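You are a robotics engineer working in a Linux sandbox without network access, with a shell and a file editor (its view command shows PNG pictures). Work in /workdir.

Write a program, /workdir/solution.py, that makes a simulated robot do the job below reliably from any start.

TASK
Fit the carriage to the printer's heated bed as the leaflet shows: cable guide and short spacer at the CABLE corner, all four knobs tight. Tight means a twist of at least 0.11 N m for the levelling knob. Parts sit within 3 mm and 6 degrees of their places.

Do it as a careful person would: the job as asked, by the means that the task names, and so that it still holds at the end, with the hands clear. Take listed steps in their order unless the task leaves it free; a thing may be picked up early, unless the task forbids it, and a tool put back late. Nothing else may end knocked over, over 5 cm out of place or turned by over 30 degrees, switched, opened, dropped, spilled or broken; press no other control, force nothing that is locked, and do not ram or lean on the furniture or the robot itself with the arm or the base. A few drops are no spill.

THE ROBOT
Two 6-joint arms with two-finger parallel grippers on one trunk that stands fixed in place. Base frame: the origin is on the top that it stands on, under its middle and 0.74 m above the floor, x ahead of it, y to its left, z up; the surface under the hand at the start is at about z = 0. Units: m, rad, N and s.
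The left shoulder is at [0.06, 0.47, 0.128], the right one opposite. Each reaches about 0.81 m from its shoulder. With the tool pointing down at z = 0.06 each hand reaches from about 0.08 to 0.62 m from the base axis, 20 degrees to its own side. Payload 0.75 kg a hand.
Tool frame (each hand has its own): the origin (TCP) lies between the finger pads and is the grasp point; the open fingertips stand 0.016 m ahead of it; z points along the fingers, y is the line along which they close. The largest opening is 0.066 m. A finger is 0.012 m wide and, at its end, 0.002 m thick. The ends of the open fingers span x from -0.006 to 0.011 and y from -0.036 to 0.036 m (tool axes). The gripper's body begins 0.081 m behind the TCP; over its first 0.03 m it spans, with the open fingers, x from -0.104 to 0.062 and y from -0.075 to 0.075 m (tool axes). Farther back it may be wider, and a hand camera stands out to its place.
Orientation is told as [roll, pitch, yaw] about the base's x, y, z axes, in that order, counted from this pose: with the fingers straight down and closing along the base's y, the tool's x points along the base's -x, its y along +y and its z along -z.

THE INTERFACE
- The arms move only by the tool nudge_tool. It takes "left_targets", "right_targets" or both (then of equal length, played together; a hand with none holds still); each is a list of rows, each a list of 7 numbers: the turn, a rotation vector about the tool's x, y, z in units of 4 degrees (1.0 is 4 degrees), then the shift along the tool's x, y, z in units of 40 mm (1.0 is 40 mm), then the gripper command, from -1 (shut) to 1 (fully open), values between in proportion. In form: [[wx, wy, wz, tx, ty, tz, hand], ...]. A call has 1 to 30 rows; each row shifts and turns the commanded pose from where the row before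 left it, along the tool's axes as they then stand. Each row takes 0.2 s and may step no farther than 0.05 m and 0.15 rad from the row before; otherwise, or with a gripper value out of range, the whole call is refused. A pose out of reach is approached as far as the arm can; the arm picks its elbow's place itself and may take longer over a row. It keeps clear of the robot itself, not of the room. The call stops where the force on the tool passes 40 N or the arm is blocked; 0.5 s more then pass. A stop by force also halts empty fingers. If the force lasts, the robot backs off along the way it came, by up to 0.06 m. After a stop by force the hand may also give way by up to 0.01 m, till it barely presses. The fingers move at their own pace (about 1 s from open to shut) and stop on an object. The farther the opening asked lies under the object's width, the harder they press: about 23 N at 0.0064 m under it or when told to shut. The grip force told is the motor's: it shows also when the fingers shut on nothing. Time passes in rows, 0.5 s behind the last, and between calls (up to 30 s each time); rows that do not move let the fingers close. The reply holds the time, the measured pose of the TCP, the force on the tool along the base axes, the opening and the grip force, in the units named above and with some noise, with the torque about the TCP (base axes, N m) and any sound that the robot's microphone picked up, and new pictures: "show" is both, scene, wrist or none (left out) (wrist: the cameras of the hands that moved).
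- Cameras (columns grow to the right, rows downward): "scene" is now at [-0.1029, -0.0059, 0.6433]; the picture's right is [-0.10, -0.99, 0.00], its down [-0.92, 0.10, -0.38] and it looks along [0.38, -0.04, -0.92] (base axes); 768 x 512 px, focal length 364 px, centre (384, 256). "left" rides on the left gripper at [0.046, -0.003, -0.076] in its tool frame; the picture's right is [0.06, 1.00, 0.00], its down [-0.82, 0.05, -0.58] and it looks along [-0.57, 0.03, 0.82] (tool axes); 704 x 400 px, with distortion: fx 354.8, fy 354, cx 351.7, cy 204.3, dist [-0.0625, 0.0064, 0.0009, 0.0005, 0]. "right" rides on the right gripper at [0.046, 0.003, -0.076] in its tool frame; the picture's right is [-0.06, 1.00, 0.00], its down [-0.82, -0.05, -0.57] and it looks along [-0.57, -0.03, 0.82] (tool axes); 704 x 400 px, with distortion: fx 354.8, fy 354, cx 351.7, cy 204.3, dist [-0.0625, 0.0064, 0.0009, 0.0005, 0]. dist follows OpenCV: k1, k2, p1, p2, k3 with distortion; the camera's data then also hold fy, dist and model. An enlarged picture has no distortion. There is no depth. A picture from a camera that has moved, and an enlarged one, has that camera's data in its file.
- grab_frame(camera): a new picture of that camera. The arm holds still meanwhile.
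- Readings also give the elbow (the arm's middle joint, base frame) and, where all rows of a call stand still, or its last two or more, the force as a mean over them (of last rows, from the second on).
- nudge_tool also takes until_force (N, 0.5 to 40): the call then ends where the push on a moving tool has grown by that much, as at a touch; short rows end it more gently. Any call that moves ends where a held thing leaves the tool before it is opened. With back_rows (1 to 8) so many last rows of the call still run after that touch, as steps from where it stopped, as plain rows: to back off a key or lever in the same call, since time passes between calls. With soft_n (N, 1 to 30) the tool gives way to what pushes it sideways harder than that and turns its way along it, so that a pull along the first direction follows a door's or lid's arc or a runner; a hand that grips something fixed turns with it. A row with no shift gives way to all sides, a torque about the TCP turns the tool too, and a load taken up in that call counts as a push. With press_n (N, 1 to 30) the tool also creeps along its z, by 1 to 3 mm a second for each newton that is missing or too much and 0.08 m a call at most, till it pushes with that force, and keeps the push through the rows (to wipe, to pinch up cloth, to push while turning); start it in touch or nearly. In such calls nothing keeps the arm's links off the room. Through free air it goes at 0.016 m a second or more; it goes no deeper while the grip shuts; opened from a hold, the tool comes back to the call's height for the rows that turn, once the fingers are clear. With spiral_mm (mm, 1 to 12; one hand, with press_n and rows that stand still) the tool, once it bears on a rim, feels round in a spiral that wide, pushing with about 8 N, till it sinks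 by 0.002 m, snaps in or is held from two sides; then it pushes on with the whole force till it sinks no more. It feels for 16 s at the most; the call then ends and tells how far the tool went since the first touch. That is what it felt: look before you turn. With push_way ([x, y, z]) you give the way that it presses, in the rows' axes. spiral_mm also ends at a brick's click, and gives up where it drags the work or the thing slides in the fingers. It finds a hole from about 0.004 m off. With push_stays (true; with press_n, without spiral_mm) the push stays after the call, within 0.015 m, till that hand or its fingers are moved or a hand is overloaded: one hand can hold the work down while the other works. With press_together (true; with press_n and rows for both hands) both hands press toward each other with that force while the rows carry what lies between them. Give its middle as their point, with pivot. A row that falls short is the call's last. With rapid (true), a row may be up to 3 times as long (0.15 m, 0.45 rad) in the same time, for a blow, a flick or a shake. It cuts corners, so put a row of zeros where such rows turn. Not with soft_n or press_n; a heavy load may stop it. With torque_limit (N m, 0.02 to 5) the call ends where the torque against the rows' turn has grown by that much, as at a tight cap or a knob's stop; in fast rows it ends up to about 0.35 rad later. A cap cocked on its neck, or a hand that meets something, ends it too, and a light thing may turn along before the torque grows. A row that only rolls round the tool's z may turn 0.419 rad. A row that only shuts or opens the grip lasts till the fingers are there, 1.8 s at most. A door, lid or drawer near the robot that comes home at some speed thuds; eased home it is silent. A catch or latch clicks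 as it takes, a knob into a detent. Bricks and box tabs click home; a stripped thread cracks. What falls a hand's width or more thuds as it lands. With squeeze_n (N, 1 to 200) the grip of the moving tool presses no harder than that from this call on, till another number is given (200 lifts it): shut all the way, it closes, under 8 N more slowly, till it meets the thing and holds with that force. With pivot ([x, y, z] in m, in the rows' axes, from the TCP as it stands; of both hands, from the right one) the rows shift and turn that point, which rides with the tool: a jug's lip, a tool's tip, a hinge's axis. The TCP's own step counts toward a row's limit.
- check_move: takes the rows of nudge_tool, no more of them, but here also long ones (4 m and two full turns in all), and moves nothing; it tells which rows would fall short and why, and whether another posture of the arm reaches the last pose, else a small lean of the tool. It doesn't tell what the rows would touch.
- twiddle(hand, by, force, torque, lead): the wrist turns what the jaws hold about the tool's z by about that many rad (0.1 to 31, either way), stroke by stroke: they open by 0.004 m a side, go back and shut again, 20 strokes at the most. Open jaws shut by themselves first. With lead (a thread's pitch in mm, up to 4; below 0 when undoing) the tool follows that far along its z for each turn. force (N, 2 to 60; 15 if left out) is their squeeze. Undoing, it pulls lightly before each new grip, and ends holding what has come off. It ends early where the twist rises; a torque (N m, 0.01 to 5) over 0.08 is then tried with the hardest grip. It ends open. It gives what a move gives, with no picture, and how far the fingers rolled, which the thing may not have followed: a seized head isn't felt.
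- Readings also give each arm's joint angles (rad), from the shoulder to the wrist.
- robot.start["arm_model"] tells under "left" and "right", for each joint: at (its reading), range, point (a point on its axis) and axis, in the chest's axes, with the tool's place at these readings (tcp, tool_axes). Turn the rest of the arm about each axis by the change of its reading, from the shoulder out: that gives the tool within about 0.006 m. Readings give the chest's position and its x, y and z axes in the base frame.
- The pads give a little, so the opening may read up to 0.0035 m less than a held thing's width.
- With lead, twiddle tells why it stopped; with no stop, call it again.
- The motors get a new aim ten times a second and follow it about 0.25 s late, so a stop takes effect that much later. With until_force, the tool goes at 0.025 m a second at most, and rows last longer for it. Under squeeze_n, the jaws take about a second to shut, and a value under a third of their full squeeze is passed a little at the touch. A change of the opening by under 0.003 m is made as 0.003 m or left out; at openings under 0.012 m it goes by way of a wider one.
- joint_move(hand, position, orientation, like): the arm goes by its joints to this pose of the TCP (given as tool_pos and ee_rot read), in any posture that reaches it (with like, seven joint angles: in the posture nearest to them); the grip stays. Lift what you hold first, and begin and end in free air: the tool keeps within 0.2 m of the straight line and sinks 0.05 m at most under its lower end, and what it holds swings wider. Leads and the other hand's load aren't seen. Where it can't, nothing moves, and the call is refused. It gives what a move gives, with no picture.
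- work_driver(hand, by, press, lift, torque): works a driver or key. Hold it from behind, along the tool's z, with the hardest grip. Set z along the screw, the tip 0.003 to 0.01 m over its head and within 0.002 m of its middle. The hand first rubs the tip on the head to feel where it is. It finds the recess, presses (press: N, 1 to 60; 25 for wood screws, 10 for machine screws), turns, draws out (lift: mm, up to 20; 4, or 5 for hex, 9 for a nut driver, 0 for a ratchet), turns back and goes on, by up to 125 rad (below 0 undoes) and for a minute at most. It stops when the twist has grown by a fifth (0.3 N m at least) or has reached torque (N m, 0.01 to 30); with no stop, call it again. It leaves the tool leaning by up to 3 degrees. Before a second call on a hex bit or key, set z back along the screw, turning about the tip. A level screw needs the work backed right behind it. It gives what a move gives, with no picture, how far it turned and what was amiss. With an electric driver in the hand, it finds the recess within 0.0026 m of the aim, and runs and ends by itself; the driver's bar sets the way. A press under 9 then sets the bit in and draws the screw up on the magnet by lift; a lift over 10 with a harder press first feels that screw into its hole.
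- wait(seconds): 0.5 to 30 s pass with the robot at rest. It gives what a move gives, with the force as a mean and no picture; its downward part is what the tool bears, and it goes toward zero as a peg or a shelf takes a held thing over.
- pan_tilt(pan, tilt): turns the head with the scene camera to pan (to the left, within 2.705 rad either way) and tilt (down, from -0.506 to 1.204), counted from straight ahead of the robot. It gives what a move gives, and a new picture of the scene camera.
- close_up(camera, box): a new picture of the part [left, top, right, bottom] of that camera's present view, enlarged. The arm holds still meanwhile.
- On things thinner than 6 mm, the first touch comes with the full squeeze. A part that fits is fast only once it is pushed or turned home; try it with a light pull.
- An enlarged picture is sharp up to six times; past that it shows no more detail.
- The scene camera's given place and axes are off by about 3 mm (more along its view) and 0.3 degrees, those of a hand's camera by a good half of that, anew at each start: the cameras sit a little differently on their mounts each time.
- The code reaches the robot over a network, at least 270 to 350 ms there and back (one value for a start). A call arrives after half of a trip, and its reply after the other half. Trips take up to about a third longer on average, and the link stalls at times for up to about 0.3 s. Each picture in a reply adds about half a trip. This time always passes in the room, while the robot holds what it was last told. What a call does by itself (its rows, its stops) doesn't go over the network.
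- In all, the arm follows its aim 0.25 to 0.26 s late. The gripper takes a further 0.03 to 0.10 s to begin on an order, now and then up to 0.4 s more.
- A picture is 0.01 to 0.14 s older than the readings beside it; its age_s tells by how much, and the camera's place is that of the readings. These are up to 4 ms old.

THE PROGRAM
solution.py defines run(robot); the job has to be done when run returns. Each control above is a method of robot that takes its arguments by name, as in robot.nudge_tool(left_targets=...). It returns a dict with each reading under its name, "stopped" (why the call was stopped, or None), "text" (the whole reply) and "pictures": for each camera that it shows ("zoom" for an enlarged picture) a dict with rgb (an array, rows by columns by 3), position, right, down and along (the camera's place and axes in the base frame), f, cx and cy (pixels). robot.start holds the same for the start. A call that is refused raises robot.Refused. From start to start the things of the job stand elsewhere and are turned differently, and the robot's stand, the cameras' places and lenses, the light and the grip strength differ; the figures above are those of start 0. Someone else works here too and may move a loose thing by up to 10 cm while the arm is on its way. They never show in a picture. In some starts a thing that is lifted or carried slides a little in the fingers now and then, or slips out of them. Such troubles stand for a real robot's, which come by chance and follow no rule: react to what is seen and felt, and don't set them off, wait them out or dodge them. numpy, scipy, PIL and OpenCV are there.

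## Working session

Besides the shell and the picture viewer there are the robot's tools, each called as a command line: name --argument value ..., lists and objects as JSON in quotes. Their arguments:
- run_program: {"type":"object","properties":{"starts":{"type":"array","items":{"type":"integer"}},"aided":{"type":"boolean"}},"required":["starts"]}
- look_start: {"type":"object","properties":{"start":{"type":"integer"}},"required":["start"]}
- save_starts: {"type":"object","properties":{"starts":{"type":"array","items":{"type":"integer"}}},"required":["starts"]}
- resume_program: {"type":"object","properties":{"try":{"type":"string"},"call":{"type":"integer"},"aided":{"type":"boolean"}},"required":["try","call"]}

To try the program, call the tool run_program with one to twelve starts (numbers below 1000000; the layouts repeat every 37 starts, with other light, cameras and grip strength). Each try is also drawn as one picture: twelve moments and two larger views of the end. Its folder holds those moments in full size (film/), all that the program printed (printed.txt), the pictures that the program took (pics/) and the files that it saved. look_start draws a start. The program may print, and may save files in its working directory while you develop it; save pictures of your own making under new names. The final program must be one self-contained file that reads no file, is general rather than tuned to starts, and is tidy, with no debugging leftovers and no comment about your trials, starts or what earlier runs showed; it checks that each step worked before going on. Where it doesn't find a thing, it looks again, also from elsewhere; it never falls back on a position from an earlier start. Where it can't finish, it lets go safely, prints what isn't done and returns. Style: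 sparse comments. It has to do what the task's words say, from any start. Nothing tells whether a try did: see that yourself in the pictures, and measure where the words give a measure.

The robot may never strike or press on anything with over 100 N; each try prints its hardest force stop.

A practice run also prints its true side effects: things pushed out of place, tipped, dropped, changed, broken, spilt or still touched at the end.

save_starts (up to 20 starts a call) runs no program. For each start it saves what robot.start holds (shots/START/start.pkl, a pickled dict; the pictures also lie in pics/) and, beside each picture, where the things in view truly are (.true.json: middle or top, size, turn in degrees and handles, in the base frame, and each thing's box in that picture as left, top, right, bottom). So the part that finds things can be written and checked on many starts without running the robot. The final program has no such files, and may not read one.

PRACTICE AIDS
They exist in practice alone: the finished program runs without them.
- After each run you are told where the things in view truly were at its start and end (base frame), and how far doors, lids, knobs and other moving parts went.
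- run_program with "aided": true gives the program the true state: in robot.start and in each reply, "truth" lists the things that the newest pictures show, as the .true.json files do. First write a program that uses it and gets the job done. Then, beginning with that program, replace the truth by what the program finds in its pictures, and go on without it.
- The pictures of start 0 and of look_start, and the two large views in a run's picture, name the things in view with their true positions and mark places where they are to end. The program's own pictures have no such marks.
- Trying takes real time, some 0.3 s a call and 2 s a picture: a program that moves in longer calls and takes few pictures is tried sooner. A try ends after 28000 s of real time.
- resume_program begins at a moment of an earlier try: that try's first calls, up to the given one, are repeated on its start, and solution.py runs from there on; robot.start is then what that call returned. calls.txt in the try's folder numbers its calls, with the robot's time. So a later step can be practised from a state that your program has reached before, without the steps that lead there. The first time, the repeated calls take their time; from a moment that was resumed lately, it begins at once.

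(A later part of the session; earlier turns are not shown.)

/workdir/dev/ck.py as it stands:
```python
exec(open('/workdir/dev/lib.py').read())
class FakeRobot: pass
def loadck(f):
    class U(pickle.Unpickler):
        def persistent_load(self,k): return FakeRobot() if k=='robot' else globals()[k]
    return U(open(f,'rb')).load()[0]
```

```bash
cd /workdir && wc -l src/*.py && cat dev/ed.py && cat dev/trial.py && cat /tmp/a.py
```

```text
   91 src/a_geom.py
   69 src/b_shapes.py
  210 src/c_view.py
  159 src/d_models.py
  294 src/e_arm.py
  149 src/f_find.py
  643 src/g_job.py
   93 src/z_dev.py
 1708 total
def sub(p,old,new,n=1):
    s=open(p).read(); assert s.count(old)>=1,(p,old[:60]); open(p,'w').write(s.replace(old,new) if n==0 else s.replace(old,new,n))
def between(p,a,b,new):
    s=open(p).read(); i=s.index(a); j=s.index(b,i) if b else len(s); open(p,'w').write(s[:i]+new+s[j:])
A,B,C,D,Ef,F,G=('/workdir/src/'+n for n in('a_geom.py','b_shapes.py','c_view.py','d_models.py','e_arm.py','f_find.py','g_job.py'))
TR='/workdir/dev/trial.py'

DROPS = {37, 38, 42, 49}


class Dropper(Spy):
    def nudge_tool(self, **kw):
        key = next(k for k in kw if k.endswith("_targets"))
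        if DEV.get('drop') and len(kw[key]) > 5:
            width, share = DEV.pop('drop')
            for row in kw[key][int(len(kw[key]) * share):]:
                row[6] = 2 * (width + 0.012) / FULL_OPENING - 1
            note(f"DROP at {share:.2f} of {len(kw[key])}", 1)
        return Spy.__getattr__(self, 'nudge_tool')(**kw)


def run(robot):
    robot = Dropper(robot)
    t0 = time.time()
    if START in DROPS:
        plain, done, rng = Job.locate_bed, [], np.random.default_rng(START)

        def locate_bed(job, arm, hover):
            if done.count(len(job.fitted)) < 1:
                done.append(len(job.fitted))
                DEV['drop'] = arm.kind.width, rng.uniform(0.0, 0.75)
            return plain(job, arm, hover)
        Job.locate_bed = locate_bed
    try:
        job = load_state(robot) if robot.start['time_s'] > 0 else Job(robot)
        job.work()
        job.withdraw()
        note(f"undone {job.undone()}")
    except Exception:
        note(traceback.format_exc(), 1); note(' | '.join(traceback.format_exc().splitlines()[-4:])[-200:])
exec(open('/workdir/dev/ck.py').read())
job=loadck('/workdir/ckpt/3_197.8.pkl'); job.mishaps=0; job.chance=np.random.default_rng(0)
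for yaw in (0,0.8,1.6,2.4):
  for p in ((0.25,0.15),(0.15,0.3),(0.35,0.0),(0.2,-0.1)):
    T=lying_at(LONG,np.array([*p,0.008]),[turn(EZ*yaw)@turn(EX*np.pi/2)])[0]
    c,held,arm,d=job.plan(job.arms,job.arms[0],LONG,T,STEPS[2][1],3)
    arm.kind,arm.held=LONG,clamped(LONG,held); seat=job.rest(arm,job.arms[0],STEPS[2][1]); S=job.bed@tipped(LONG,arm.held,seat)
    print(yaw,p,round(c,2),arm.side,round(lean_of(arm.held),2),'tip z',at(T@inv(held),fingers(.016))[:,2].min().round(4),'seat',seat[:3,3],'tilt',round(tilt(S),2),round(LONG.bottom(S),4),'tool',round(angle((S@inv(arm.held))[:3,2],-EZ),2),at(S@inv(arm.held),fingers(.016))[:,2].min().round(4),arm.solve(S@inv(arm.held)).round(1)); arm.kind=arm.held=None
```

```bash
cd /workdir && sed -n 1,520p src/g_job.py
```

```text
# ---------------------------------------------------------------- the job

STEPS = ([(GUIDE, SCREWS[0] + EZ * BED_TOP), (SHORT, SCREWS[0] + EZ * 0.008)]
         + [(LONG, screw + EZ * BED_TOP) for screw in SCREWS[1:]] + [(CARRIAGE, EZ * 0.022)]
         + [(KNOB, SCREWS[k] + EZ * 0.031) for k in (0, 2, 3, 1)])
KNOB_SEAT = 0.026
RUN_DOWN = 38  # rad from the tip of a screw to the seat
TIGHT = 0.21  # N m as read; the wrist's own friction takes up to 0.06 of it
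TILES = [(0.22, 0.28), (0.04, 0.27), (0.25, 0.0), (0.25, -0.27), (0.4, 0.35), (0.2, 0.5), (0.03, -0.1)]
LOOKOUTS = [(0.22, 0.25, 0), (0.22, 0.2, 1.6), (0.25, 0.05, 0), (0.3, 0.42, -1.2), (0.2, 0.2, 2.8)]  # x, y and yaw inward
RELAYS = [(0, 0), (0.04, 0), (-0.04, 0), (0, 0.04), (0, -0.04), (0.073, 0), (-0.073, 0), (0.01, 0.078), (0, -0.078)]
TABLE_RELAYS = [np.array([x, y, 0]) for x in (0.15, 0.19, 0.23) for y in (-0.05, 0, 0.05)]
EASY_REACH, FULL_REACH = 0.56, 0.572
LEANS, STEEPEST = (0, 0.3, -0.3, 0.55, -0.55), 0.62


def grips(kind, leans):
    """Ways to hold a part, as its pose in the tool's axes."""
    tip = np.array([0 if kind is KNOB else 0.003, 0, TIP])
    for yaw in (np.pi / 2, -np.pi / 2) if kind.period else np.arange(18) * np.pi / 9:
        for lean in leans:
            R = turn(EY * lean) @ DOWN @ turn(EZ * yaw)
            yield pose(tip - R @ kind.grip, R)


def side_grips(kind, T):
    """Ways to hold a part that has fallen over, leaning over either of its ends."""
    level = unit(np.cross(EZ, T[:3, 2]))
    for y in level, -level:
        for lean in STEEPEST, -STEEPEST:
            R = np.c_[np.cross(y, -EZ), y, -EZ] @ turn(EY * lean)
            yield inv(pose(kind.middle(T) - R @ [0.003, 0, TIP - 0.003], R)) @ T


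def standoff(kind, held):
    """The shift along the tool's z that brings the fingertips clear of the part."""
    near = at(held, kind.shape.hull)
    return near[abs(near[:, 0]) < 0.023, 2].min() - TIP - 0.006


def lean_of(held):
    return angle(held[:3, 2], -EZ)


def seats(kind, place):
    """The poses in which a part may sit at a place."""
    step = kind.period or np.pi / 12
    return [pose(place, turn(EZ * yaw)) for yaw in np.arange(0, 2 * np.pi - 0.01, step)]


def clamped(kind, held):
    """The pose that a part takes when the fingers close on it."""
    if kind in SPACERS and held[2, 2] > 0:
        held = held @ pose(2 * kind.shape.middle, turn(EX * np.pi))
    R = held[:3, :3]
    across = R[:, 0] * np.sign(R[1, 0]) if kind.period else unit(EY - R[:, 2] * R[1, 2])
    R = swing(across, EY) @ R
    return pose(at(held, kind.grip) * [1, 0, 1] - R @ kind.grip, R)


def tipped(kind, held, seat):
    """The seat, tipped as far as it takes for the hand not to lean too steeply; let go, the part rights itself."""
    T = seat @ pose(axes=turn(unit(np.cross(held[2, :3], -EZ)) * max(lean_of(held) - STEEPEST, 0)))
    return above(T, kind.bottom(seat) - kind.bottom(T))


def cheapest(options):
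    return min(options, key=itemgetter(0))


class Job:
    def __init__(self, robot):
        self.robot, self.room = robot, Room()
        self.arms = [Arm(robot, side, self.room) for side in ("left", "right")]
        self.scene = self.bed = None
        self.fitted = []  # kind and pose in the bed's axes
        self.loose = []  # kind and pose in the base frame
        self.missed = []  # the same for each attempt at taking a part that failed
        self.mishaps, self.chance = 0, np.random.default_rng(0)
        self.slack = False  # whether the last knob is still to be tightened
        self.turned = 0  # and how far it has been turned

    def on_bed(self, bed):
        return [(kind, bed @ T) for kind, T in self.fitted]

    def distance(self, arm, place):
        return arm.distance(self.bed @ pose(place))

    def take_turn(self, arm):
        for other in self.arms:
            if other is not arm:
                other.park()

    # ---- finding things

    def overview(self):
        for arm in self.arms:
            arm.park()
        self.scene = View(self.robot.pan_tilt(pan=0.0, tilt=1.15)["pictures"]["scene"])

    def zoom(self, place, span):
        point = at(inv(self.scene.pose), [*place[:2], 0])
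        return View(close_up(self.robot, "scene", self.scene, point, span)["pictures"]["zoom"])

    def find_bed(self):
        _, rough = seek(table_map(self.scene, cool, BED_TOP), BED.corners, None, np.radians(np.arange(0, 90, 3)), 70)
        view = self.zoom(rough[:3, 3], 230)
        guesses = [rough @ pose(axes=turn(EZ * k * np.pi / 2)) for k in range(4)]
        if self.fitted:
            guesses = [max(guesses, key=lambda T: T[:3, 0] @ self.bed[:3, 0])]
        fits = [fit_bed(view, T, 0.012, (0.006, 0.02), T[:3, 3], self.fitted) for T in inv(view.pose) @ guesses]
        T, agreed = max(fits, key=lambda fit: fit[1].sum())
        note(f"bed {twist_of(view.pose @ T)} {agreed}", 1)  #D
        if agreed[:2].sum() < 0.9 or agreed.sum() < (1.7 if self.fitted else 2.4):
            raise Trouble("the bed is not seen")
        self.bed = pose([*view.ground(view.pixel(at(T, EZ * BED_TOP)), BED_TOP)[:2], 0], turn(EZ * heading(view.pose @ T)))

    def views(self, kind):
        """Ever more pictures of the table, first from the head and then from the hands."""
        self.overview()
        yield self.zoom(seek_carriage(self.scene)[:2, 3], 230) if kind is CARRIAGE else self.zoom(TILES[0], 330)
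        yield self.zoom(self.bed[:2, 3], 230)
        for place in TILES[1:]:
            yield self.zoom(place, 330)
        for arm in self.arms:
            self.take_turn(arm)
            for x, y, yaw in LOOKOUTS:
                with suppress(Trouble):
                    arm.travel(pose((x, y * arm.outward, 0.18), turn(-EZ * yaw * arm.outward) @ DOWN), 0.12)
                    yield arm.look()

    def vacant(self, kind, place):
        """Whether a new part of this kind could lie there."""
        foot = place[None] * [1, 1, 0]
        if self.room.leaflet_gap(foot) < 0 or min(arm.distance(pose(place)) for arm in self.arms) > 0.66:
            return False
        if kind is SHORT and any(k is CARRIAGE and k.shape.distance(at(inv(levelled(T)), foot + EZ * T[2, 3])) < 0.003
                                 for k, T in self.loose):
            return False
        return all(norm((place - kind.middle(T))[:2]) > 0.02 for k, T in self.loose + self.on_bed(self.bed) if k is kind)

    def find_parts(self, view, kind, keen=False):
        """Notes the parts of a kind that the picture surely shows; returns the other finds with their merits."""
        finds = []
        for guesses in sightings(view, kind, self.bed if keen else None):
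            place = kind.middle(guesses[0])
            if self.vacant(kind, place):
                T, merit = identify(view, kind, guesses, 0.008 if kind is CARRIAGE else 0.006)
                note(f"{kind.name} at {place} {merit:.2f}", 1)  #D
                if merit > 0.55:
                    finds.append((merit, at_height(view, kind, T, place[2])))
        finds.sort(key=lambda find: -find[0])
        for merit, T in finds[:1 if kind is CARRIAGE else None]:
            if merit > kind.sure and self.vacant(kind, kind.middle(T)):
                self.loose.append((kind, T))
        return finds

    def take_stock(self):
        self.loose, wanted = [], [kind for kind, _ in STEPS[len(self.fitted):]]
        if CARRIAGE in wanted:
            self.find_parts(self.zoom(seek_carriage(self.scene)[:2, 3], 230), CARRIAGE)
        for view in self.zoom(self.bed[:2, 3], 230), self.zoom(TILES[0], 330):
            for kind in GUIDE, SHORT, LONG, KNOB:
                if kind in wanted:
                    self.find_parts(view, kind)

    def failures(self, kind, T):
        return sum(k is kind and norm((k.middle(T) - k.middle(other))[:2]) < 0.015 for k, other in self.missed)

    def find(self, kind):
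        """Where a loose part of this kind lies: a sure one that has not failed twice, else the likeliest."""
        views = self.views(kind)
        finds = [(1, T) for k, T in self.loose if k is kind]
        while not (sure := [T for k, T in self.loose if k is kind and self.failures(k, T) < 2]):
            view = next(views, None)
            if view is None:
                break
            finds += self.find_parts(view, kind, keen=True)
        if not sure and not finds:
            raise Trouble(f"no {kind.name} is seen")
        found = max([(1, T) for T in sure] or finds, key=lambda find: find[0] - 0.15 * self.failures(kind, find[1]))[1]
        self.loose = [(k, T) for k, T in self.loose if T is not found]
        return found

    # ---- looking closely

    def calibrate(self, arm):
        """Finds where the camera sits on the hand, and the bias of the arm's joints from views of the bed."""
        for other in self.arms:
            other.park()
        arm.mount, agreed = fit_mount(View(self.robot.grab_frame(camera=arm.side)["pictures"][arm.side]), arm.mount)
        note(f"mount {agreed:.2f} {arm.mount[:3, 3]}", 1)  #D
        outward = unit((self.bed[:3, 3] - arm.shoulder) * [1, 1, 0])
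        samples, looks = np.random.default_rng(0).normal(size=(300, 6)) * SLACK, []

        def errors(x):
            bed = nudged(self.bed, [*x[6:8], 0, 0, 0, x[8]])
            misses = [twist_of(inv(bed @ tool) @ arm.chain(q + x[:6])[0]) / np.repeat([0.001, 0.004], 3) for q, tool in looks]
            return np.r_[np.ravel(misses), x[:6] / SLACK, x[6:] / [0.004, 0.004, 0.01]]

        for spin, height in [(0, 0.14), (1.4, 0.11), (-1.4, 0.11), (0.6, 0.16), (-0.6, 0.16), (0, 0.1)]:
            facing = turn(EZ * spin) @ outward
            place = self.bed[:3, 3] - 0.055 * facing + EZ * height
            place -= outward * max(0, arm.distance(pose(place)) - 0.52)
            arm.travel(pose(place, turn(EZ * np.arctan2(facing[1], facing[0])) @ DOWN), 0.11)
            view = arm.look()
            guesses = [inv(arm.tool(arm.q + off * (0.3 if looks else 1)) @ arm.mount) @ self.bed for off in samples]
            guesses.sort(key=lambda T: -rim_contrast(view, T))
            T, agreed = max((fit_bed(view, T, 0.015, (0.01, 0.06), at(inv(arm.mount), -0.03 * EZ)) for T in guesses[:4]),
                            key=lambda fit: fit[1].sum())
            note_view(view, "cal", bed=T)  #D
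            if min(agreed[:3]) > 0.65:
                looks.append((arm.q, inv(arm.mount @ T)))
                found = least_squares(errors, np.r_[arm.bias, 0, 0, 0])
                note(f"cal {arm.side} {np.array(agreed)} bias {np.degrees(found.x[:6])} bed {found.x[6:] * 1e3} cost {found.cost:.1f}", 1)  #D
                if found.cost > 80:
                    break
                arm.bias = found.x[:6]
            if len(looks) == 3:
                arm.calibrated = True
                return
        arm.bias = np.zeros(6)
        raise Trouble(f"the {arm.side} hand does not see the bed where the head saw it")

    def sight_bed(self, arm, afresh=False):
        """Brings the pose of the bed up to date, if the picture bears it out; returns how well it is seen."""
        view = arm.look()
        if arm.kind:
            view.hide(inv(arm.mount) @ arm.held, arm.kind.shape)
        near = at(inv(self.bed), arm.tool()[:3, 3]) * [1, 1, 0]
        level = levelled(self.bed, near)
        guess = inv(view.pose) @ above(level, -level[2, 3]) if afresh else inv(view.pose) @ self.bed
        fits = [fit_bed(view, guess, reach, (reach * 0.7, 0.012), at(guess, near), self.fitted)
                for reach in ((0.003, 0.007, 0.014) if afresh else (0.002,))]
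        T, agreed = max(fits, key=lambda fit: fit[1] @ [1, 1, 0.5, 0.5, 3])
        seen = agreed[4] > 0.62 or max(agreed[:2]) > 0.6 and (min(agreed[:2]) > 0.48 if afresh else agreed[2] > 0.55)
        note(f"   sight bed {afresh:d} {seen:d} {agreed} moved {(at(inv(self.bed) @ view.pose @ T, near) - near) * 1e3} {np.degrees(turn_of((inv(self.bed) @ view.pose @ T)[:3, :3]))}", 1)  #D
        note_view(view, "bed", bed=T)  #D
        if seen:
            self.bed = view.pose @ T
        return seen * max(min(agreed[:2]), agreed[4] - 0.3)

    def locate_bed(self, arm, hover):
        """Finds the bed afresh from near a pose of the held part, where the part does not hide what matters."""
        step, best = 0.065 if arm.kind is CARRIAGE else 0.02, 0
        for ahead, rise in [(step, 0.03), (step, 0.06), (-0.03, 0.04), (-0.09, 0.03), (0.04, 0.04), (0, 0.1)]:
            tool = self.bed @ hover @ inv(arm.held)
            tool = arm.nearest(pose(EZ * rise - tool[:3, 0] * [1, 1, 0] * ahead) @ tool)
            if best < 0.4 and arm.reaches(tool):
                arm.travel(tool)
                arm.settle(tool, EZ * TIP, 0, tries=1)
                self.sight_held(arm)
                best = max(best, self.sight_bed(arm, afresh=True))
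        if not best:
            raise Trouble("the bed is not where it was")

    def sight_held(self, arm):
        """Brings the pose of the part in the fingers up to date."""
        arm.check_load()
        kind = arm.kind
        view = arm.look(at(arm.held, kind.face.middle), 140 + 9000 * kind.shape.radius)
        T, agreed = fit_part(view, kind, inv(arm.mount) @ arm.held, 0.0015, (0.002, 0.015), tinted=False)
        if agreed < 0.6:
            others = [fit_part(view, kind, inv(arm.mount) @ pose((x, 0, z)) @ arm.held, 0.004, (0.005, 0.15), tinted)
                      for x in (-0.003, 0.003) for z in (0, 0.004) for tinted in (True, False)]
            T, agreed = max(others + [(T, agreed + 0.1)], key=lambda fit: fit[1])
        note(f"   sight held {agreed:.2f} moved {(arm.mount @ T - arm.held)[:3, 3] * 1e3} {np.degrees(turn_of((arm.mount @ T @ inv(arm.held))[:3, :3]))} width {arm.width}", 1)  #D
        note_view(view, "held", part=(kind, T))  #D
        if agreed < 0.4:
            raise Trouble(f"the {kind.name} has shifted in the fingers")
        arm.held = arm.mount @ T

    def spot(self, arm, kind, T, doubt):
        """The pose of a part that lies within doubt of T, as the hand sees it."""
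        middle = kind.middle(T)
        view = arm.look(at(inv(arm.tool()), middle), 200 + 6000 * (kind.shape.radius + doubt))
        found, merit = fit_part(view, kind, inv(view.pose) @ T, 0.003, (0.004, 0.1), tinted=False)
        found = view.pose @ found
        if doubt > 0.005 or merit < 0.6:
            places = [middle] + [place for place in blobs(view, kind) if norm(place - middle) < 0.03 and kind is not CARRIAGE]
            if kind is SHORT:
                places.append(kind.middle(scan(view, kind, T, 0.025)[0]))
            merit = 0
            for ways in [T[:3, :3]], attitudes(kind) * (kind is not CARRIAGE), fallen(kind):
                if merit < 0.9:
                    guesses = [guess for place in places for guess in lying_at(kind, place, ways)]
                    found, merit = max((found, merit), identify(view, kind, guesses, 0.012 if kind is CARRIAGE else 0.006), key=itemgetter(1))
            if merit < 0.62:
                note_view(view, f"lost{merit:.2f}")  #D
                raise Trouble(f"the {kind.name} is not where it was seen")
        if not kind.period:
            found = pose(found[:3, 3], swing(T[:3, 2], found[:3, 2]) @ T[:3, :3])
        note(f"   spot {kind.name} {merit:.2f} {found[:3, 3] * 1e3} tilt {np.degrees(tilt(found)):.1f} moved {(kind.middle(found) - middle) * 1e3}", 1)  #D
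        if tilt(found) < (0.2 if kind in SPACERS else 0.05) and kind is not GUIDE:
            level = inv(view.pose) @ levelled(found, kind.face.middle)
            found = view.pose @ fit_part(view, kind, level, 0.001, (0.004, 0.3 if kind.period else 0.003), tinted=False)[0]
            found = levelled(found, kind.face.middle)
        note_view(view, "spot", part=(kind, inv(view.pose) @ found))  #D
        return found

    def sits(self, arm):
        """Whether the last part is seen on its seat, from where the hand is or from farther off."""
        kind, seat = self.fitted[-1]
        for way in (0, 0, 0), (0.01, 0, -0.025), (-0.035, 0, 0):
            if any(way):
                arm.travel(arm.nearest(arm.tool() @ pose(way)))
            self.sight_bed(arm, afresh=True)
            view = arm.look(kind.middle(inv(arm.tool()) @ self.bed @ seat), 200 + 6000 * kind.shape.radius)
            T, agreed = fit_part(view, kind, inv(view.pose) @ self.bed @ seat, 0.003, (0.004, 0.03), tinted=False)
            off = twist_of(inv(self.bed @ seat) @ view.pose @ T)
            note(f"placed {kind.name} {agreed:.2f} off {off[:3] * 1e3} {np.degrees(off[3:])}", 1)  #D
            note_view(view, "placed", part=(kind, T))  #D
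            if agreed > 0.52 and norm(off[:2]) < 0.004 and off[2] < 0.007 and (not kind.period or abs(off[5]) < 0.09):
                return True
        return False

    # ---- choosing how to hold things

    def strain(self, arm, tool, opening, others):
        """What speaks against a pose of the hand; infinite where it won't do. After mishaps, chance varies the choice."""
        q = arm.solve(tool)
        gap = -1 if q is None else min(arm.gap(q), at(tool, HAND)[:, 2].min() - 0.015)
        if gap < 0.006:
            return np.inf
        points = at(tool, fingers(opening))
        things = [(kind.shape, T) for kind, T in others + self.on_bed(self.bed)] + [(FITTINGS, self.bed)]
        room = min(shape.distance(at(inv(T), points)).min() for shape, T in things)
        return (max(0, 0.03 - gap) * 100 + max(0, 0.008 - room) * 300 + max(0, 0.011 - points[:, 2].min()) * 100
                + max(0, abs(q[5]) - 2.5) * 3 + abs(q[5]) * 0.05 + max(0, 0.85 - q[2]) * 8 + max(0, 0.5 - q[4]) * 15
                + 0.4 * self.mishaps * self.chance.random())

    def best_seat(self, arm, kind, held, place):
        def cost(seat):
            diagonal = abs(unit(place * [1, 1, 0]) @ (seat @ inv(held))[:3, 0])
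            return self.strain(arm, self.bed @ tipped(kind, held, seat) @ inv(held), kind.width + 0.008, []) + 1 - diagonal

        return cheapest((cost(seat), seat) for seat in seats(kind, place))

    def best_grip(self, arm, kind, T, place=None):
        """The best way to take a part, if place is given one in which it can also be fitted there."""
        def cost(held):
            strain = self.strain(arm, T @ inv(held), kind.width + 0.018, self.loose) + 6 * lean_of(held)
            return strain + self.best_seat(arm, kind, held, place)[0] if kind.period and place is not None else strain

        if tilt(T) > 1:
            return cheapest((self.strain(arm, T @ inv(held), kind.width + 0.018, self.loose), held, arm) for held in side_grips(kind, T))
        leans = (0,) if kind is KNOB and place is not None else LEANS
        return cheapest((cost(held), held, arm) for held in grips(kind, leans))

    def plan(self, arms, taker, kind, T, place, patience):
        """The best way to take a part: its cost, the hold, the arm and whether it then goes straight to its place."""
        near = [arm for arm in arms if kind.period or arm is taker or self.distance(arm, place) < EASY_REACH]
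        ways = [(np.inf, None, None, False)] + [(*self.best_grip(arm, kind, T, place), True) for arm in near]
        if kind is GUIDE:
            patience += min(self.best_seat(taker, kind, held, place)[0] + 6 * lean_of(held) for held in grips(kind, LEANS))
        if cheapest(ways)[0] > patience and kind is not CARRIAGE:
            ways += [(cost + patience, held, arm, False) for cost, held, arm in (self.best_grip(arm, kind, T) for arm in arms)]
        if cheapest(ways)[0] == np.inf:
            raise Trouble(f"the {kind.name} is out of reach")
        return cheapest(ways)

    # ---- moving things

    def inspect(self, arm, kind, T, held, doubt):
        """Takes a first look at a part from the hand that is to hold it."""
        self.take_turn(arm)
        arm.travel(arm.nearest(T @ inv(held) @ pose((0.012, 0, standoff(kind, held) - 0.03))))
        arm.grip(FULL_OPENING)
        return self.spot(arm, kind, T, doubt)

    def embrace(self, arm, kind, T, held):
        """Brings the open fingers round a part; returns its pose."""
        clear = standoff(kind, held)
        arm.travel(arm.nearest(T @ inv(held) @ pose((0, 0, clear - 0.012))), 0.06)
        arm.grip(kind.width + 0.018)
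        for _ in range(4):
            arm.settle(T @ inv(held) @ pose((0, 0, clear)), EZ * TIP, 0.0012)
            T, before = self.spot(arm, kind, T, 0.003), T
            if norm(kind.middle(T) - kind.middle(before)) > 0.008 or angle(T[:3, 2], before[:3, 2]) > 0.25:
                raise Trouble(f"the {kind.name} does not keep still")
            miss = at(inv(arm.tool()) @ T, kind.grip) - at(held, kind.grip)
            note(f"   pick miss {miss * 1e3}", 1)  #D
            if abs(miss[0]) < 0.0014 and abs(miss[1]) < 0.0025:
                break
        if norm(miss[:2]) > 0.006 or arm.slide(arm.tool()[:3, 2] * miss[2], 0.004) > 0.0055:
            raise Trouble(f"the fingers don't get round the {kind.name}")
        return T

    def pick(self, arm, kind, T, held):
        T = self.embrace(arm, kind, T, held)
        arm.grip(0)
        arm.kind, arm.held, arm.source = kind, clamped(kind, inv(arm.tool()) @ T), (arm.tool(), kind.bottom(T))
        note(f"   gripped {arm.width} held {at(arm.held, kind.grip) * 1e3} tilt {np.degrees(tilt(arm.held @ pose(axes=DOWN))):.1f}", 1)  #D
        arm.check_load()
        arm.shift(EZ * 0.03)
        self.sight_held(arm)

    def let_go(self, arm, play):
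        arm.grip(arm.kind.width + play)
        arm.kind = arm.held = None
        arm.shift(EZ * (0.074 - arm.tool()[2, 3]), 0.004)
        arm.grip(FULL_OPENING)

    def set_down(self, arm, T):
        """Sets the held part down at T."""
        arm.travel(arm.nearest(above(T, 0.03) @ inv(arm.held)))
        arm.check_load()
        arm.settle(above(T, 0.008) @ inv(arm.held), arm.held[:3, 3], 0.002)
        arm.slide(-EZ * ((arm.tool() @ arm.held)[2, 3] - T[2, 3] + 0.002), 0.002)
        self.let_go(arm, 0.016)

    def put_back(self, arm):
        tool, level = arm.source
        self.set_down(arm, above(tool @ arm.held, max(level - arm.kind.bottom(tool @ arm.held), 0)))

    def rest(self, arm, taker, place):
        """A free spot on or by the bed for the held part, from which the taker can bring it to its place."""
        kind, options = arm.kind, [(np.inf, None)]
        things = [(FITTINGS, np.eye(4))] + [(k.shape, T) for k, T in self.fitted + [(k, inv(self.bed) @ T) for k, T in self.loose]]
        spots = [np.array([x, y, BED_TOP]) for x, y in RELAYS]
        spots += [spot for spot in at(inv(self.bed), TABLE_RELAYS) if abs(spot).max() > 0.14 and bare(self.scene, at(self.bed, spot))]
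        for spot in spots * (kind is not CARRIAGE):
            cost, seat = self.best_seat(arm, kind, arm.held, spot - EZ * kind.shape.hull[:, 2].min())
            if (cost < np.inf and arm.reaches(self.bed @ above(tipped(kind, arm.held, seat), 0.05) @ inv(arm.held))
                    and all(shape.distance(at(inv(T) @ seat, kind.shape.hull)).min() > 0.003 for shape, T in things)):
                options.append((cost + self.best_grip(taker, kind, self.bed @ seat, place)[0], seat))
        note(f"  rest {cheapest(options)[0]:.2f} of {len(spots)} {None if cheapest(options)[1] is None else cheapest(options)[1][:3, 3]}", 1)  #D
        return cheapest(options)[1]

    def relay(self, arm, taker, place):
        """Sets the held part down where the taker can get it; returns its pose."""
        seat = self.rest(arm, taker, place)
        if seat is None:
            self.put_back(arm)
            raise Trouble("there is no room to hand a part over")
        if abs(seat[:2, 3]).max() < 0.1:
            self.locate_bed(arm, above(tipped(arm.kind, arm.held, seat), 0.04))
        self.set_down(arm, self.bed @ tipped(arm.kind, arm.held, seat))
        return self.bed @ seat

    def line_up(self, arm, hover, tolerance):
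        """Brings the held part to a pose in the bed's axes; returns what is left of the way."""
        twist = 0.02 / (1 + 30 * arm.kind.shape.radius) if arm.kind.period else 0.1
        self.locate_bed(arm, hover)
        arm.travel(above(self.bed @ hover, 0.006) @ inv(arm.held), 0)
        for attempt in range(4):
            arm.settle(self.bed @ hover @ inv(arm.held), arm.held[:3, 3], tolerance, twist)
            self.sight_held(arm)
            if arm.kind is not KNOB:
                self.sight_bed(arm)
            miss = twist_of(inv(hover) @ inv(self.bed) @ arm.tool() @ arm.held)
            note(f"   line up {attempt} miss {miss[:3] * 1e3} {np.degrees(miss[3:])}", 1)  #D
            if norm(miss[:2]) < tolerance * 1.3 and abs(miss[5]) < twist * 1.3:
                break
        return miss

    def insert(self, arm, place):
        """Lowers the held part onto its screw, or the carriage onto all four, and lets go of it."""
        kind = arm.kind
        cost, seat = self.best_seat(arm, kind, arm.held, place)
        if cost == np.inf:
            raise Trouble(f"the {kind.name} can't be fitted as it is held")
        drop, upright = SCREW_TIP + 0.005 - place[2], arm.held[:3, 2]
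        for aside in 0, 0, EX, -EX, EY, -EY:
            miss = self.line_up(arm, pose(EZ * drop + aside * 0.0012) @ seat, 0.0007)
            top = arm.tool()[2, 3]
            short = arm.slide(-self.bed[:3, 2] * (drop + miss[2]))
            note(f"  entry {kind.name} short {short * 1e3:.1f} at {twist_of(inv(seat) @ inv(self.bed) @ arm.tool() @ arm.held) * 1e3}", 1)  #D
            if short < (0.0025 if kind is KNOB else 0.0035):
                break
            arm.shift(EZ * (top - arm.tool()[2, 3] + 0.008))
            self.sight_held(arm)
            if angle(arm.held[:3, 2], upright) > 0.2:
                raise Trouble(f"the {kind.name} has tipped in the fingers")
        else:
            raise Trouble(f"the {kind.name} does not go on")
        self.let_go(arm, 0.008)
        self.fitted.append((kind, seat))
        self.slack, self.turned = kind is KNOB, 0
        if not self.sits(arm):
            self.fitted.pop()
            self.slack = False
            raise Trouble(f"the {kind.name} does not sit in its place")

    def fit(self, taker, kind, place):
        T, doubt = self.find(kind), 0.02
        for patience in 3, 6, 50:
            self.missed.append((kind, T))
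            _, held, arm, _ = self.plan(self.arms, taker, kind, T, place, patience)
            T = self.inspect(arm, kind, T, held, doubt)
            cost, held, arm, direct = self.plan([arm], taker, kind, T, place, patience)
            note(f" {kind.name} by {arm.side} cost {cost:.2f} lean {lean_of(held):.2f} direct {direct}", 1)  #D
            self.pick(arm, kind, T, held)
            self.missed.pop()
            if direct and lean_of(arm.held) < STEEPEST + 0.1:
                return self.insert(arm, place)
            T, doubt = self.relay(arm, taker, place), 0.01
        raise Trouble(f"the {kind.name} can't be brought to its place")

    def draw_near(self, taker, place):
        """Slides the bed by its carriage until a place on it is in easy reach of the taker."""
        inward = (taker.shoulder - at(self.bed, place)) * [1, 1, 0]
        way = unit(unit(inward) - EX) * min(norm(inward) - EASY_REACH + 0.006, 0.035)
        T = dict(self.on_bed(self.bed))[CARRIAGE]
        _, held, arm = cheapest(self.best_grip(arm, CARRIAGE, T) for arm in self.arms)
        self.embrace(arm, CARRIAGE, self.inspect(arm, CARRIAGE, T, held, 0.01), held)
        arm.grip(0)
        arm.shift(way, 0.002)
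        arm.grip(CARRIAGE.width + 0.016)
        arm.shift(EZ * 0.045, 0.004)
        arm.grip(FULL_OPENING)
        self.survey()
        if self.distance(taker, place) > FULL_REACH:
            raise Trouble("the bed is still too far away")

    # ---- tightening

    def snug(self, arm, last):
        """Turns the gripped knob on in small steps; True once it keeps taking the full twist."""
```

```bash
cd /workdir && sed -n 520,650p src/g_job.py && cat src/f_find.py
```

```text
        """Turns the gripped knob on in small steps; True once it keeps taking the full twist."""
        twists = [0, 0]
        while (last - arm.aim[5]) * arm.clockwise > 0.05 and (len(twists) < 5 or max(twists[-2:]) > 0.08):
            arm.roll(arm.aim[5] + 0.05 * arm.clockwise, rests=3)
            twists.append(arm.twist())
            note(f"    snug q6 {arm.q[5] * arm.clockwise:.3f} lead {(arm.aim - arm.q)[5] * arm.clockwise * 1e3:.0f} twist {twists[-1]:.3f} idle 0 F {arm.force}", 1)  #D
            if np.mean(twists[-3:]) > TIGHT or len(twists) > 13 and np.mean(twists[-6:]) > TIGHT - 0.03:
                return True
        return False

    def turn_knob(self, arm, T, held, first, last):
        """Turns the knob between the open fingers stroke by stroke; False if it strays from them before it is tight."""
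        for _ in range(int(1.4 * RUN_DOWN / abs(last - first)) + 1):
            arm.roll(first, rests=3)
            T = self.spot(arm, KNOB, T, 0.003)
            miss = at(inv(arm.tool()) @ T, KNOB.grip) - at(held, KNOB.grip)
            note(f"    stroke miss {miss * 1e3} turned {self.turned:.1f}", 1)  #D
            if not -0.002 < miss[0] < 0.004 or abs(miss[1]) > 0.004:
                return False
            if not -0.0025 < miss[2] < 0.003:
                arm.slide(arm.tool()[:3, 2] * miss[2], 0.002)
            arm.grip(0)
            if arm.width < KNOB.width - 0.005:
                raise Trouble("the knob is not in the fingers")
            arm.play([arm.aim] * 3)
            tight = not arm.roll(last, 0.2, torque_limit=0.09) and self.snug(arm, last)
            self.turned += abs(arm.q[5] - first)
            note(f"    rolled to {arm.q[5] * arm.clockwise:.2f} turned {self.turned:.1f} twist {arm.twist():.3f} w {arm.width} F {arm.force}", 1)  #D
            arm.grip(KNOB.width + 0.012)
            if tight:
                return True
        return False

    def tighten(self, arm):
        seat = self.fitted[-1][1]
        held, T = next(grips(KNOB, [0])), levelled(self.bed @ seat)
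        postures = (arm.solve(T @ yaw @ inv(held)) for yaw in seats(KNOB, (0, 0, 0)))
        q = next((q for q in postures if q is not None), None)
        first, last = (0, 0) if q is None else arm.stroke(q)
        if abs(last - first) < 0.7:
            raise Trouble("there is no room to turn the knob")
        T = T @ pose(axes=turn(EZ * (heading(arm.tool(np.r_[q[:5], first]) @ held) - heading(T))))
        note(f"tighten {arm.side} stroke {first:.1f} {last:.1f}", 1)  #D
        tight = False
        for _ in range(5):
            T = self.embrace(arm, KNOB, self.inspect(arm, KNOB, T, held, 0.008), held)
            tight, before = self.turn_knob(arm, T, held, first, last), tight
            arm.shift(EZ * 0.04, 0.004)
            arm.sync()
            if tight and (before or self.turned > 0.87 * RUN_DOWN):
                arm.grip(FULL_OPENING)
                self.fitted[-1], self.slack = (KNOB, above(seat, KNOB_SEAT - seat[2, 3])), False
                return
        raise Trouble("the knob does not get tight")

    # ---- the whole

    def survey(self):
        """Empties the hands and looks afresh at where things are."""
        for arm in self.arms:
            if not arm.kind and not arm.opening:
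                arm.grip(min(arm.width + 0.012, FULL_OPENING))
            arm.sync()
        self.overview()
        self.room.leaflet = seek_leaflet(self.scene)
        self.find_bed()
        self.take_stock()
        for arm in self.arms:
            if arm.kind:
                kind, seat = arm.kind, self.rest(arm, arm, None)
                if seat is None:
                    self.put_back(arm)
                else:
                    self.set_down(arm, self.bed @ tipped(kind, arm.held, seat))
                    self.loose.insert(0, (kind, self.bed @ seat))

    def advance(self):
        """Takes the next step."""
        for arm in self.arms[::-1]:
            if not arm.calibrated:
                return self.calibrate(arm)
        kind, place = STEPS[len(self.fitted) - self.slack]
        taker = min(self.arms, key=lambda arm: self.distance(arm, place))
        if kind is KNOB and self.distance(taker, place) > FULL_REACH:
            self.draw_near(taker, place)
        elif self.slack:
            self.tighten(taker)
        else:
            self.fit(taker, kind, place)

    def work(self):
        unsure = self.bed is None
        while self.mishaps < 12 and self.undone():
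            try:
                if unsure:
                    self.survey()
                self.advance()
                self.mishaps, unsure = 0, False
                save_state(self, f"{len(self.fitted)} {self.slack}")  #D
            except (Trouble, ValueError, cv2.error, self.robot.Refused) as trouble:
                note(f"TROUBLE {trouble}" + ("" if isinstance(trouble, Trouble) else traceback.format_exc()[-600:]), 1)  #D
                print(f"[{DEV['t']:.0f}]", end=" ")  #D
                print(f"Looking again: {trouble}.")
                self.mishaps, unsure = self.mishaps + 1, True

    def undone(self):
        return ["tighten the last knob fitted"] * self.slack + [f"fit a {kind.name}" for kind, _ in STEPS[len(self.fitted):]]

    def withdraw(self):
        for arm in self.arms:
            try:
                if arm.kind:
                    self.put_back(arm)
                arm.grip(max(arm.opening, min(arm.width + 0.012, FULL_OPENING)))
                arm.park()
            except (Trouble, self.robot.Refused) as trouble:
                print(f"The {arm.side} hand is not parked: {trouble}.")


def run(robot):
    job = Job(robot)
    job.work()
    job.withdraw()
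    print("Not done: " + ", ".join(job.undone()) + "." if job.undone() else "The carriage is fitted and all four knobs are tight.")

# ---------------------------------------------------------------- finding things

CELL = 0.0025
MAP_CORNER, MAP_CELLS = np.array([-0.15, -0.65]), (360, 520)


def table_map(view, measure, z):
    """A layer of the picture as seen from straight above."""
    x, y = np.meshgrid(*[MAP_CORNER[k] + CELL * np.arange(MAP_CELLS[k]) for k in (0, 1)], indexing="ij")
    uv = view.pixel(at(inv(view.pose), np.dstack([x, y, 0 * x + z])))
    return sample(view.layer(measure), uv) * sample(view.free, uv)


def footprint(outlines, yaw, half):
    mask = np.zeros((2 * half + 1,) * 2, np.uint8)
    for corners in outlines:
        cells = (corners @ turn(EZ * yaw).T)[:, 1::-1] / CELL + half
        cv2.fillConvexPoly(mask, cv2.convexHull(np.round(cells * 8).astype(np.int32)), 1, shift=3)
    return mask


def seek(image, inner, outer, yaws, half):
    """The pose on the table at which the map is highest in the inner outlines and lowest in the outer ones."""
    best = -1, None
    for yaw in yaws:
        inside = footprint(inner, yaw, half)
        around = footprint(outer, yaw, half) if outer else cv2.dilate(inside, np.ones((9, 9), np.uint8))
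        around = around > inside
        kernel = (inside / inside.sum() - around / around.sum()).astype(np.float32)
        _, score, _, cell = cv2.minMaxLoc(cv2.filter2D(image, -1, kernel, borderType=cv2.BORDER_REPLICATE))
        if score > best[0]:
            best = score, pose([*(MAP_CORNER + CELL * np.array(cell[::-1])), 0], turn(EZ * yaw))
    return best


def paper(r, g, b):
    return ramp(b / np.median(b), 1.0, 1.35) * ramp((r - b) / (r + g + b + 60), 0.09, 0.04)


def seek_leaflet(view):
    """The middle of the foot of the leaflet's stand, x pointing into it."""
    face, table = ([np.vstack(box(x0, x1, -215, 215, 0, 0)) * MM] for x0, x1 in ((0, 20), (-20, 0)))
    wide = [np.vstack(box(0, 20, -240, 240, 0, 0)) * MM]
    score, T = seek(table_map(view, paper, 0), face, table + wide, np.radians(np.arange(-40, 41, 2)), 100)
    return T if score > 0.3 else None


def seek_carriage(view, measure=cool, z=0.008):
    _, T = seek(table_map(view, measure, z + 0.004), CARRIAGE.shape.corners, None, np.radians(np.arange(0, 180, 4)), 60)
    return above(T, z)


def bare(view, place):
    """Whether there is nothing but plain wood round a place on the table."""
    uv = view.pixel(at(inv(view.pose), place + np.vstack([circle(r, 0) for r in range(4, 45, 8)]) * MM))
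    return sample(view.layer(cool), uv).max() < 0.4 and np.ptp(sample(view.layer(light), uv)) < 0.25


def blobs(view, kind):
    """Places in the base frame where a spot has this part's colour and size."""
    r, g, b = cv2.split(view.rgb)
    mask = (view.layer(kind.tint) > 0.45) & (view.free > 0)
    if kind is SHORT:
        mask &= (view.layer(teal) < 0.6) & (b > 0.45 * np.median(b))
    mask = mask.astype(np.uint8)
    cv2.drawContours(mask, cv2.findContours(mask, cv2.RETR_EXTERNAL, cv2.CHAIN_APPROX_SIMPLE)[0], -1, 1, -1)
    _, labels, stats, middles = cv2.connectedComponentsWithStats(mask)
    depth = cv2.distanceTransform(np.pad(mask, 1), cv2.DIST_L2, 5)[1:-1, 1:-1].copy()
    places = []
    for _ in range(60):
        _, radius, _, (u, v) = cv2.minMaxLoc(depth)
        place = view.ground([u, v], 0.016)
        per_metre = view.f[0] / at(inv(view.pose), place)[2]
        if radius < 3:
            break
        spot = cv2.circle(np.zeros_like(mask), (u, v), int(radius), 1, -1) > 0
        cv2.circle(depth, (u, v), int(radius * 1.6), 0, -1)
        size, area = radius / per_metre / MM, stats[labels[v, u], 4] / (per_metre * MM) ** 2
        yellowish = (g - b)[spot].mean() > 0.16 * (r - b)[spot].mean()
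        if kind is GUIDE and 5 < size < 20 and 300 < area < 1600:
            places.append(view.ground(middles[labels[v, u]], 0.014))
            depth[labels == labels[v, u]] = 0
        elif (kind is KNOB and 6 < size < 25 and 350 < area < 6500 and not yellowish
              or kind is LONG and 5.5 < size < 12 and yellowish or kind is SHORT and 5.5 < size < 12 and area < 520):
            if kind is not KNOB or all(norm(place - other) > 0.028 for other in places):
                places.append(place)
    return places


def scan(view, kind, T, reach):
    """The pose within reach of T, on its level, where the edges look most like the part's, and how much so."""
    steps = np.arange(-reach, reach, 0.0007)
    shifts = np.stack(np.meshgrid(steps, steps, [0]), -1).reshape(-1, 3)
    scores = likeness(view, kind, inv(view.pose) @ T, shifts @ view.pose[:3, :3])
    return pose(shifts[scores.argmax()]) @ T, scores.max()


def attitudes(kind):
    """Ways in which a part may lie the right way up."""
    if kind is GUIDE:
        return [turn(EZ * yaw) @ turn(EX * 0.15) for yaw in np.arange(12) * np.pi / 6]
    return [np.eye(3)] + [turn(0.4 * way) for way in (EX, -EX, EY, -EY)] * (kind is KNOB)


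def fallen(kind):
    """Ways in which a spacer may lie on its side."""
    return [turn(EZ * yaw) @ turn(EX * np.pi / 2) for yaw in np.arange(6) * np.pi / 6 if kind in SPACERS]


def identify(view, kind, guesses, reach=0.006):
    """The best fit from these guesses in the base frame, and its merit (about 1 for a sure one)."""
    best = None, 0
    for guess in inv(view.pose) @ np.reshape(guesses, (-1, 4, 4)):
        margin = round(10 * MM * view.f[0] / max(guess[2, 3], 0.05))
        around = view.cover(guess, kind.shape, margin) & ~view.cover(guess, kind.shape) & (view.free > 0)
        if not around.any():
            continue
        tinted = kind.tint is not cool or view.layer(cool)[around].mean() < 0.5
        T, agreed = fit_part(view, kind, guess, reach, (0.015, 0.35), tinted)
        alike = likeness(view, kind, T, np.zeros((1, 3)))[0]
        merit = min((agreed + 2 * overlap(view, kind, T)) / 2.7, alike + 0.3) if tinted else (agreed + alike) / 2 + 0.08
        if merit > best[1] and T[2, 3] > 0.04:
            best = view.pose @ T, merit
    return best


def at_height(view, kind, T, z):
    """The pose, slid along the line of sight until the part's middle is at this height."""
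    middle = kind.middle(T)
    return pose(view.ground(view.pixel(at(inv(view.pose), middle)), z) - middle) @ T


def lying_at(kind, place, ways):
    return [pose(place - R @ kind.shape.middle, R) for R in ways]


def sightings(view, kind, bed):
    """Guesses at the pose of each thing in the picture that may be such a part, on the table or on the bed."""
    if kind is CARRIAGE:
        roughs = [seek_carriage(view)]
        if bed is not None:
            roughs += [T for T in [seek_carriage(view, steel, 0.022)] if norm((T - bed)[:2, 3]) < 0.1]
        return [[rough, rough @ pose(axes=turn(EZ * np.pi / 2))] for rough in roughs]
    found = [lying_at(kind, place, attitudes(kind) + fallen(kind)) for place in blobs(view, kind)]
    if kind is SHORT and bed is not None:
        tiles = at(bed, [(x, y, BED_TOP) for x in (-0.065, 0, 0.065) for y in (-0.065, 0, 0.065)])
        found += [[T] for T, score in (scan(view, kind, pose(tile), 0.036) for tile in tiles) if score > 0.55]
    return found
```

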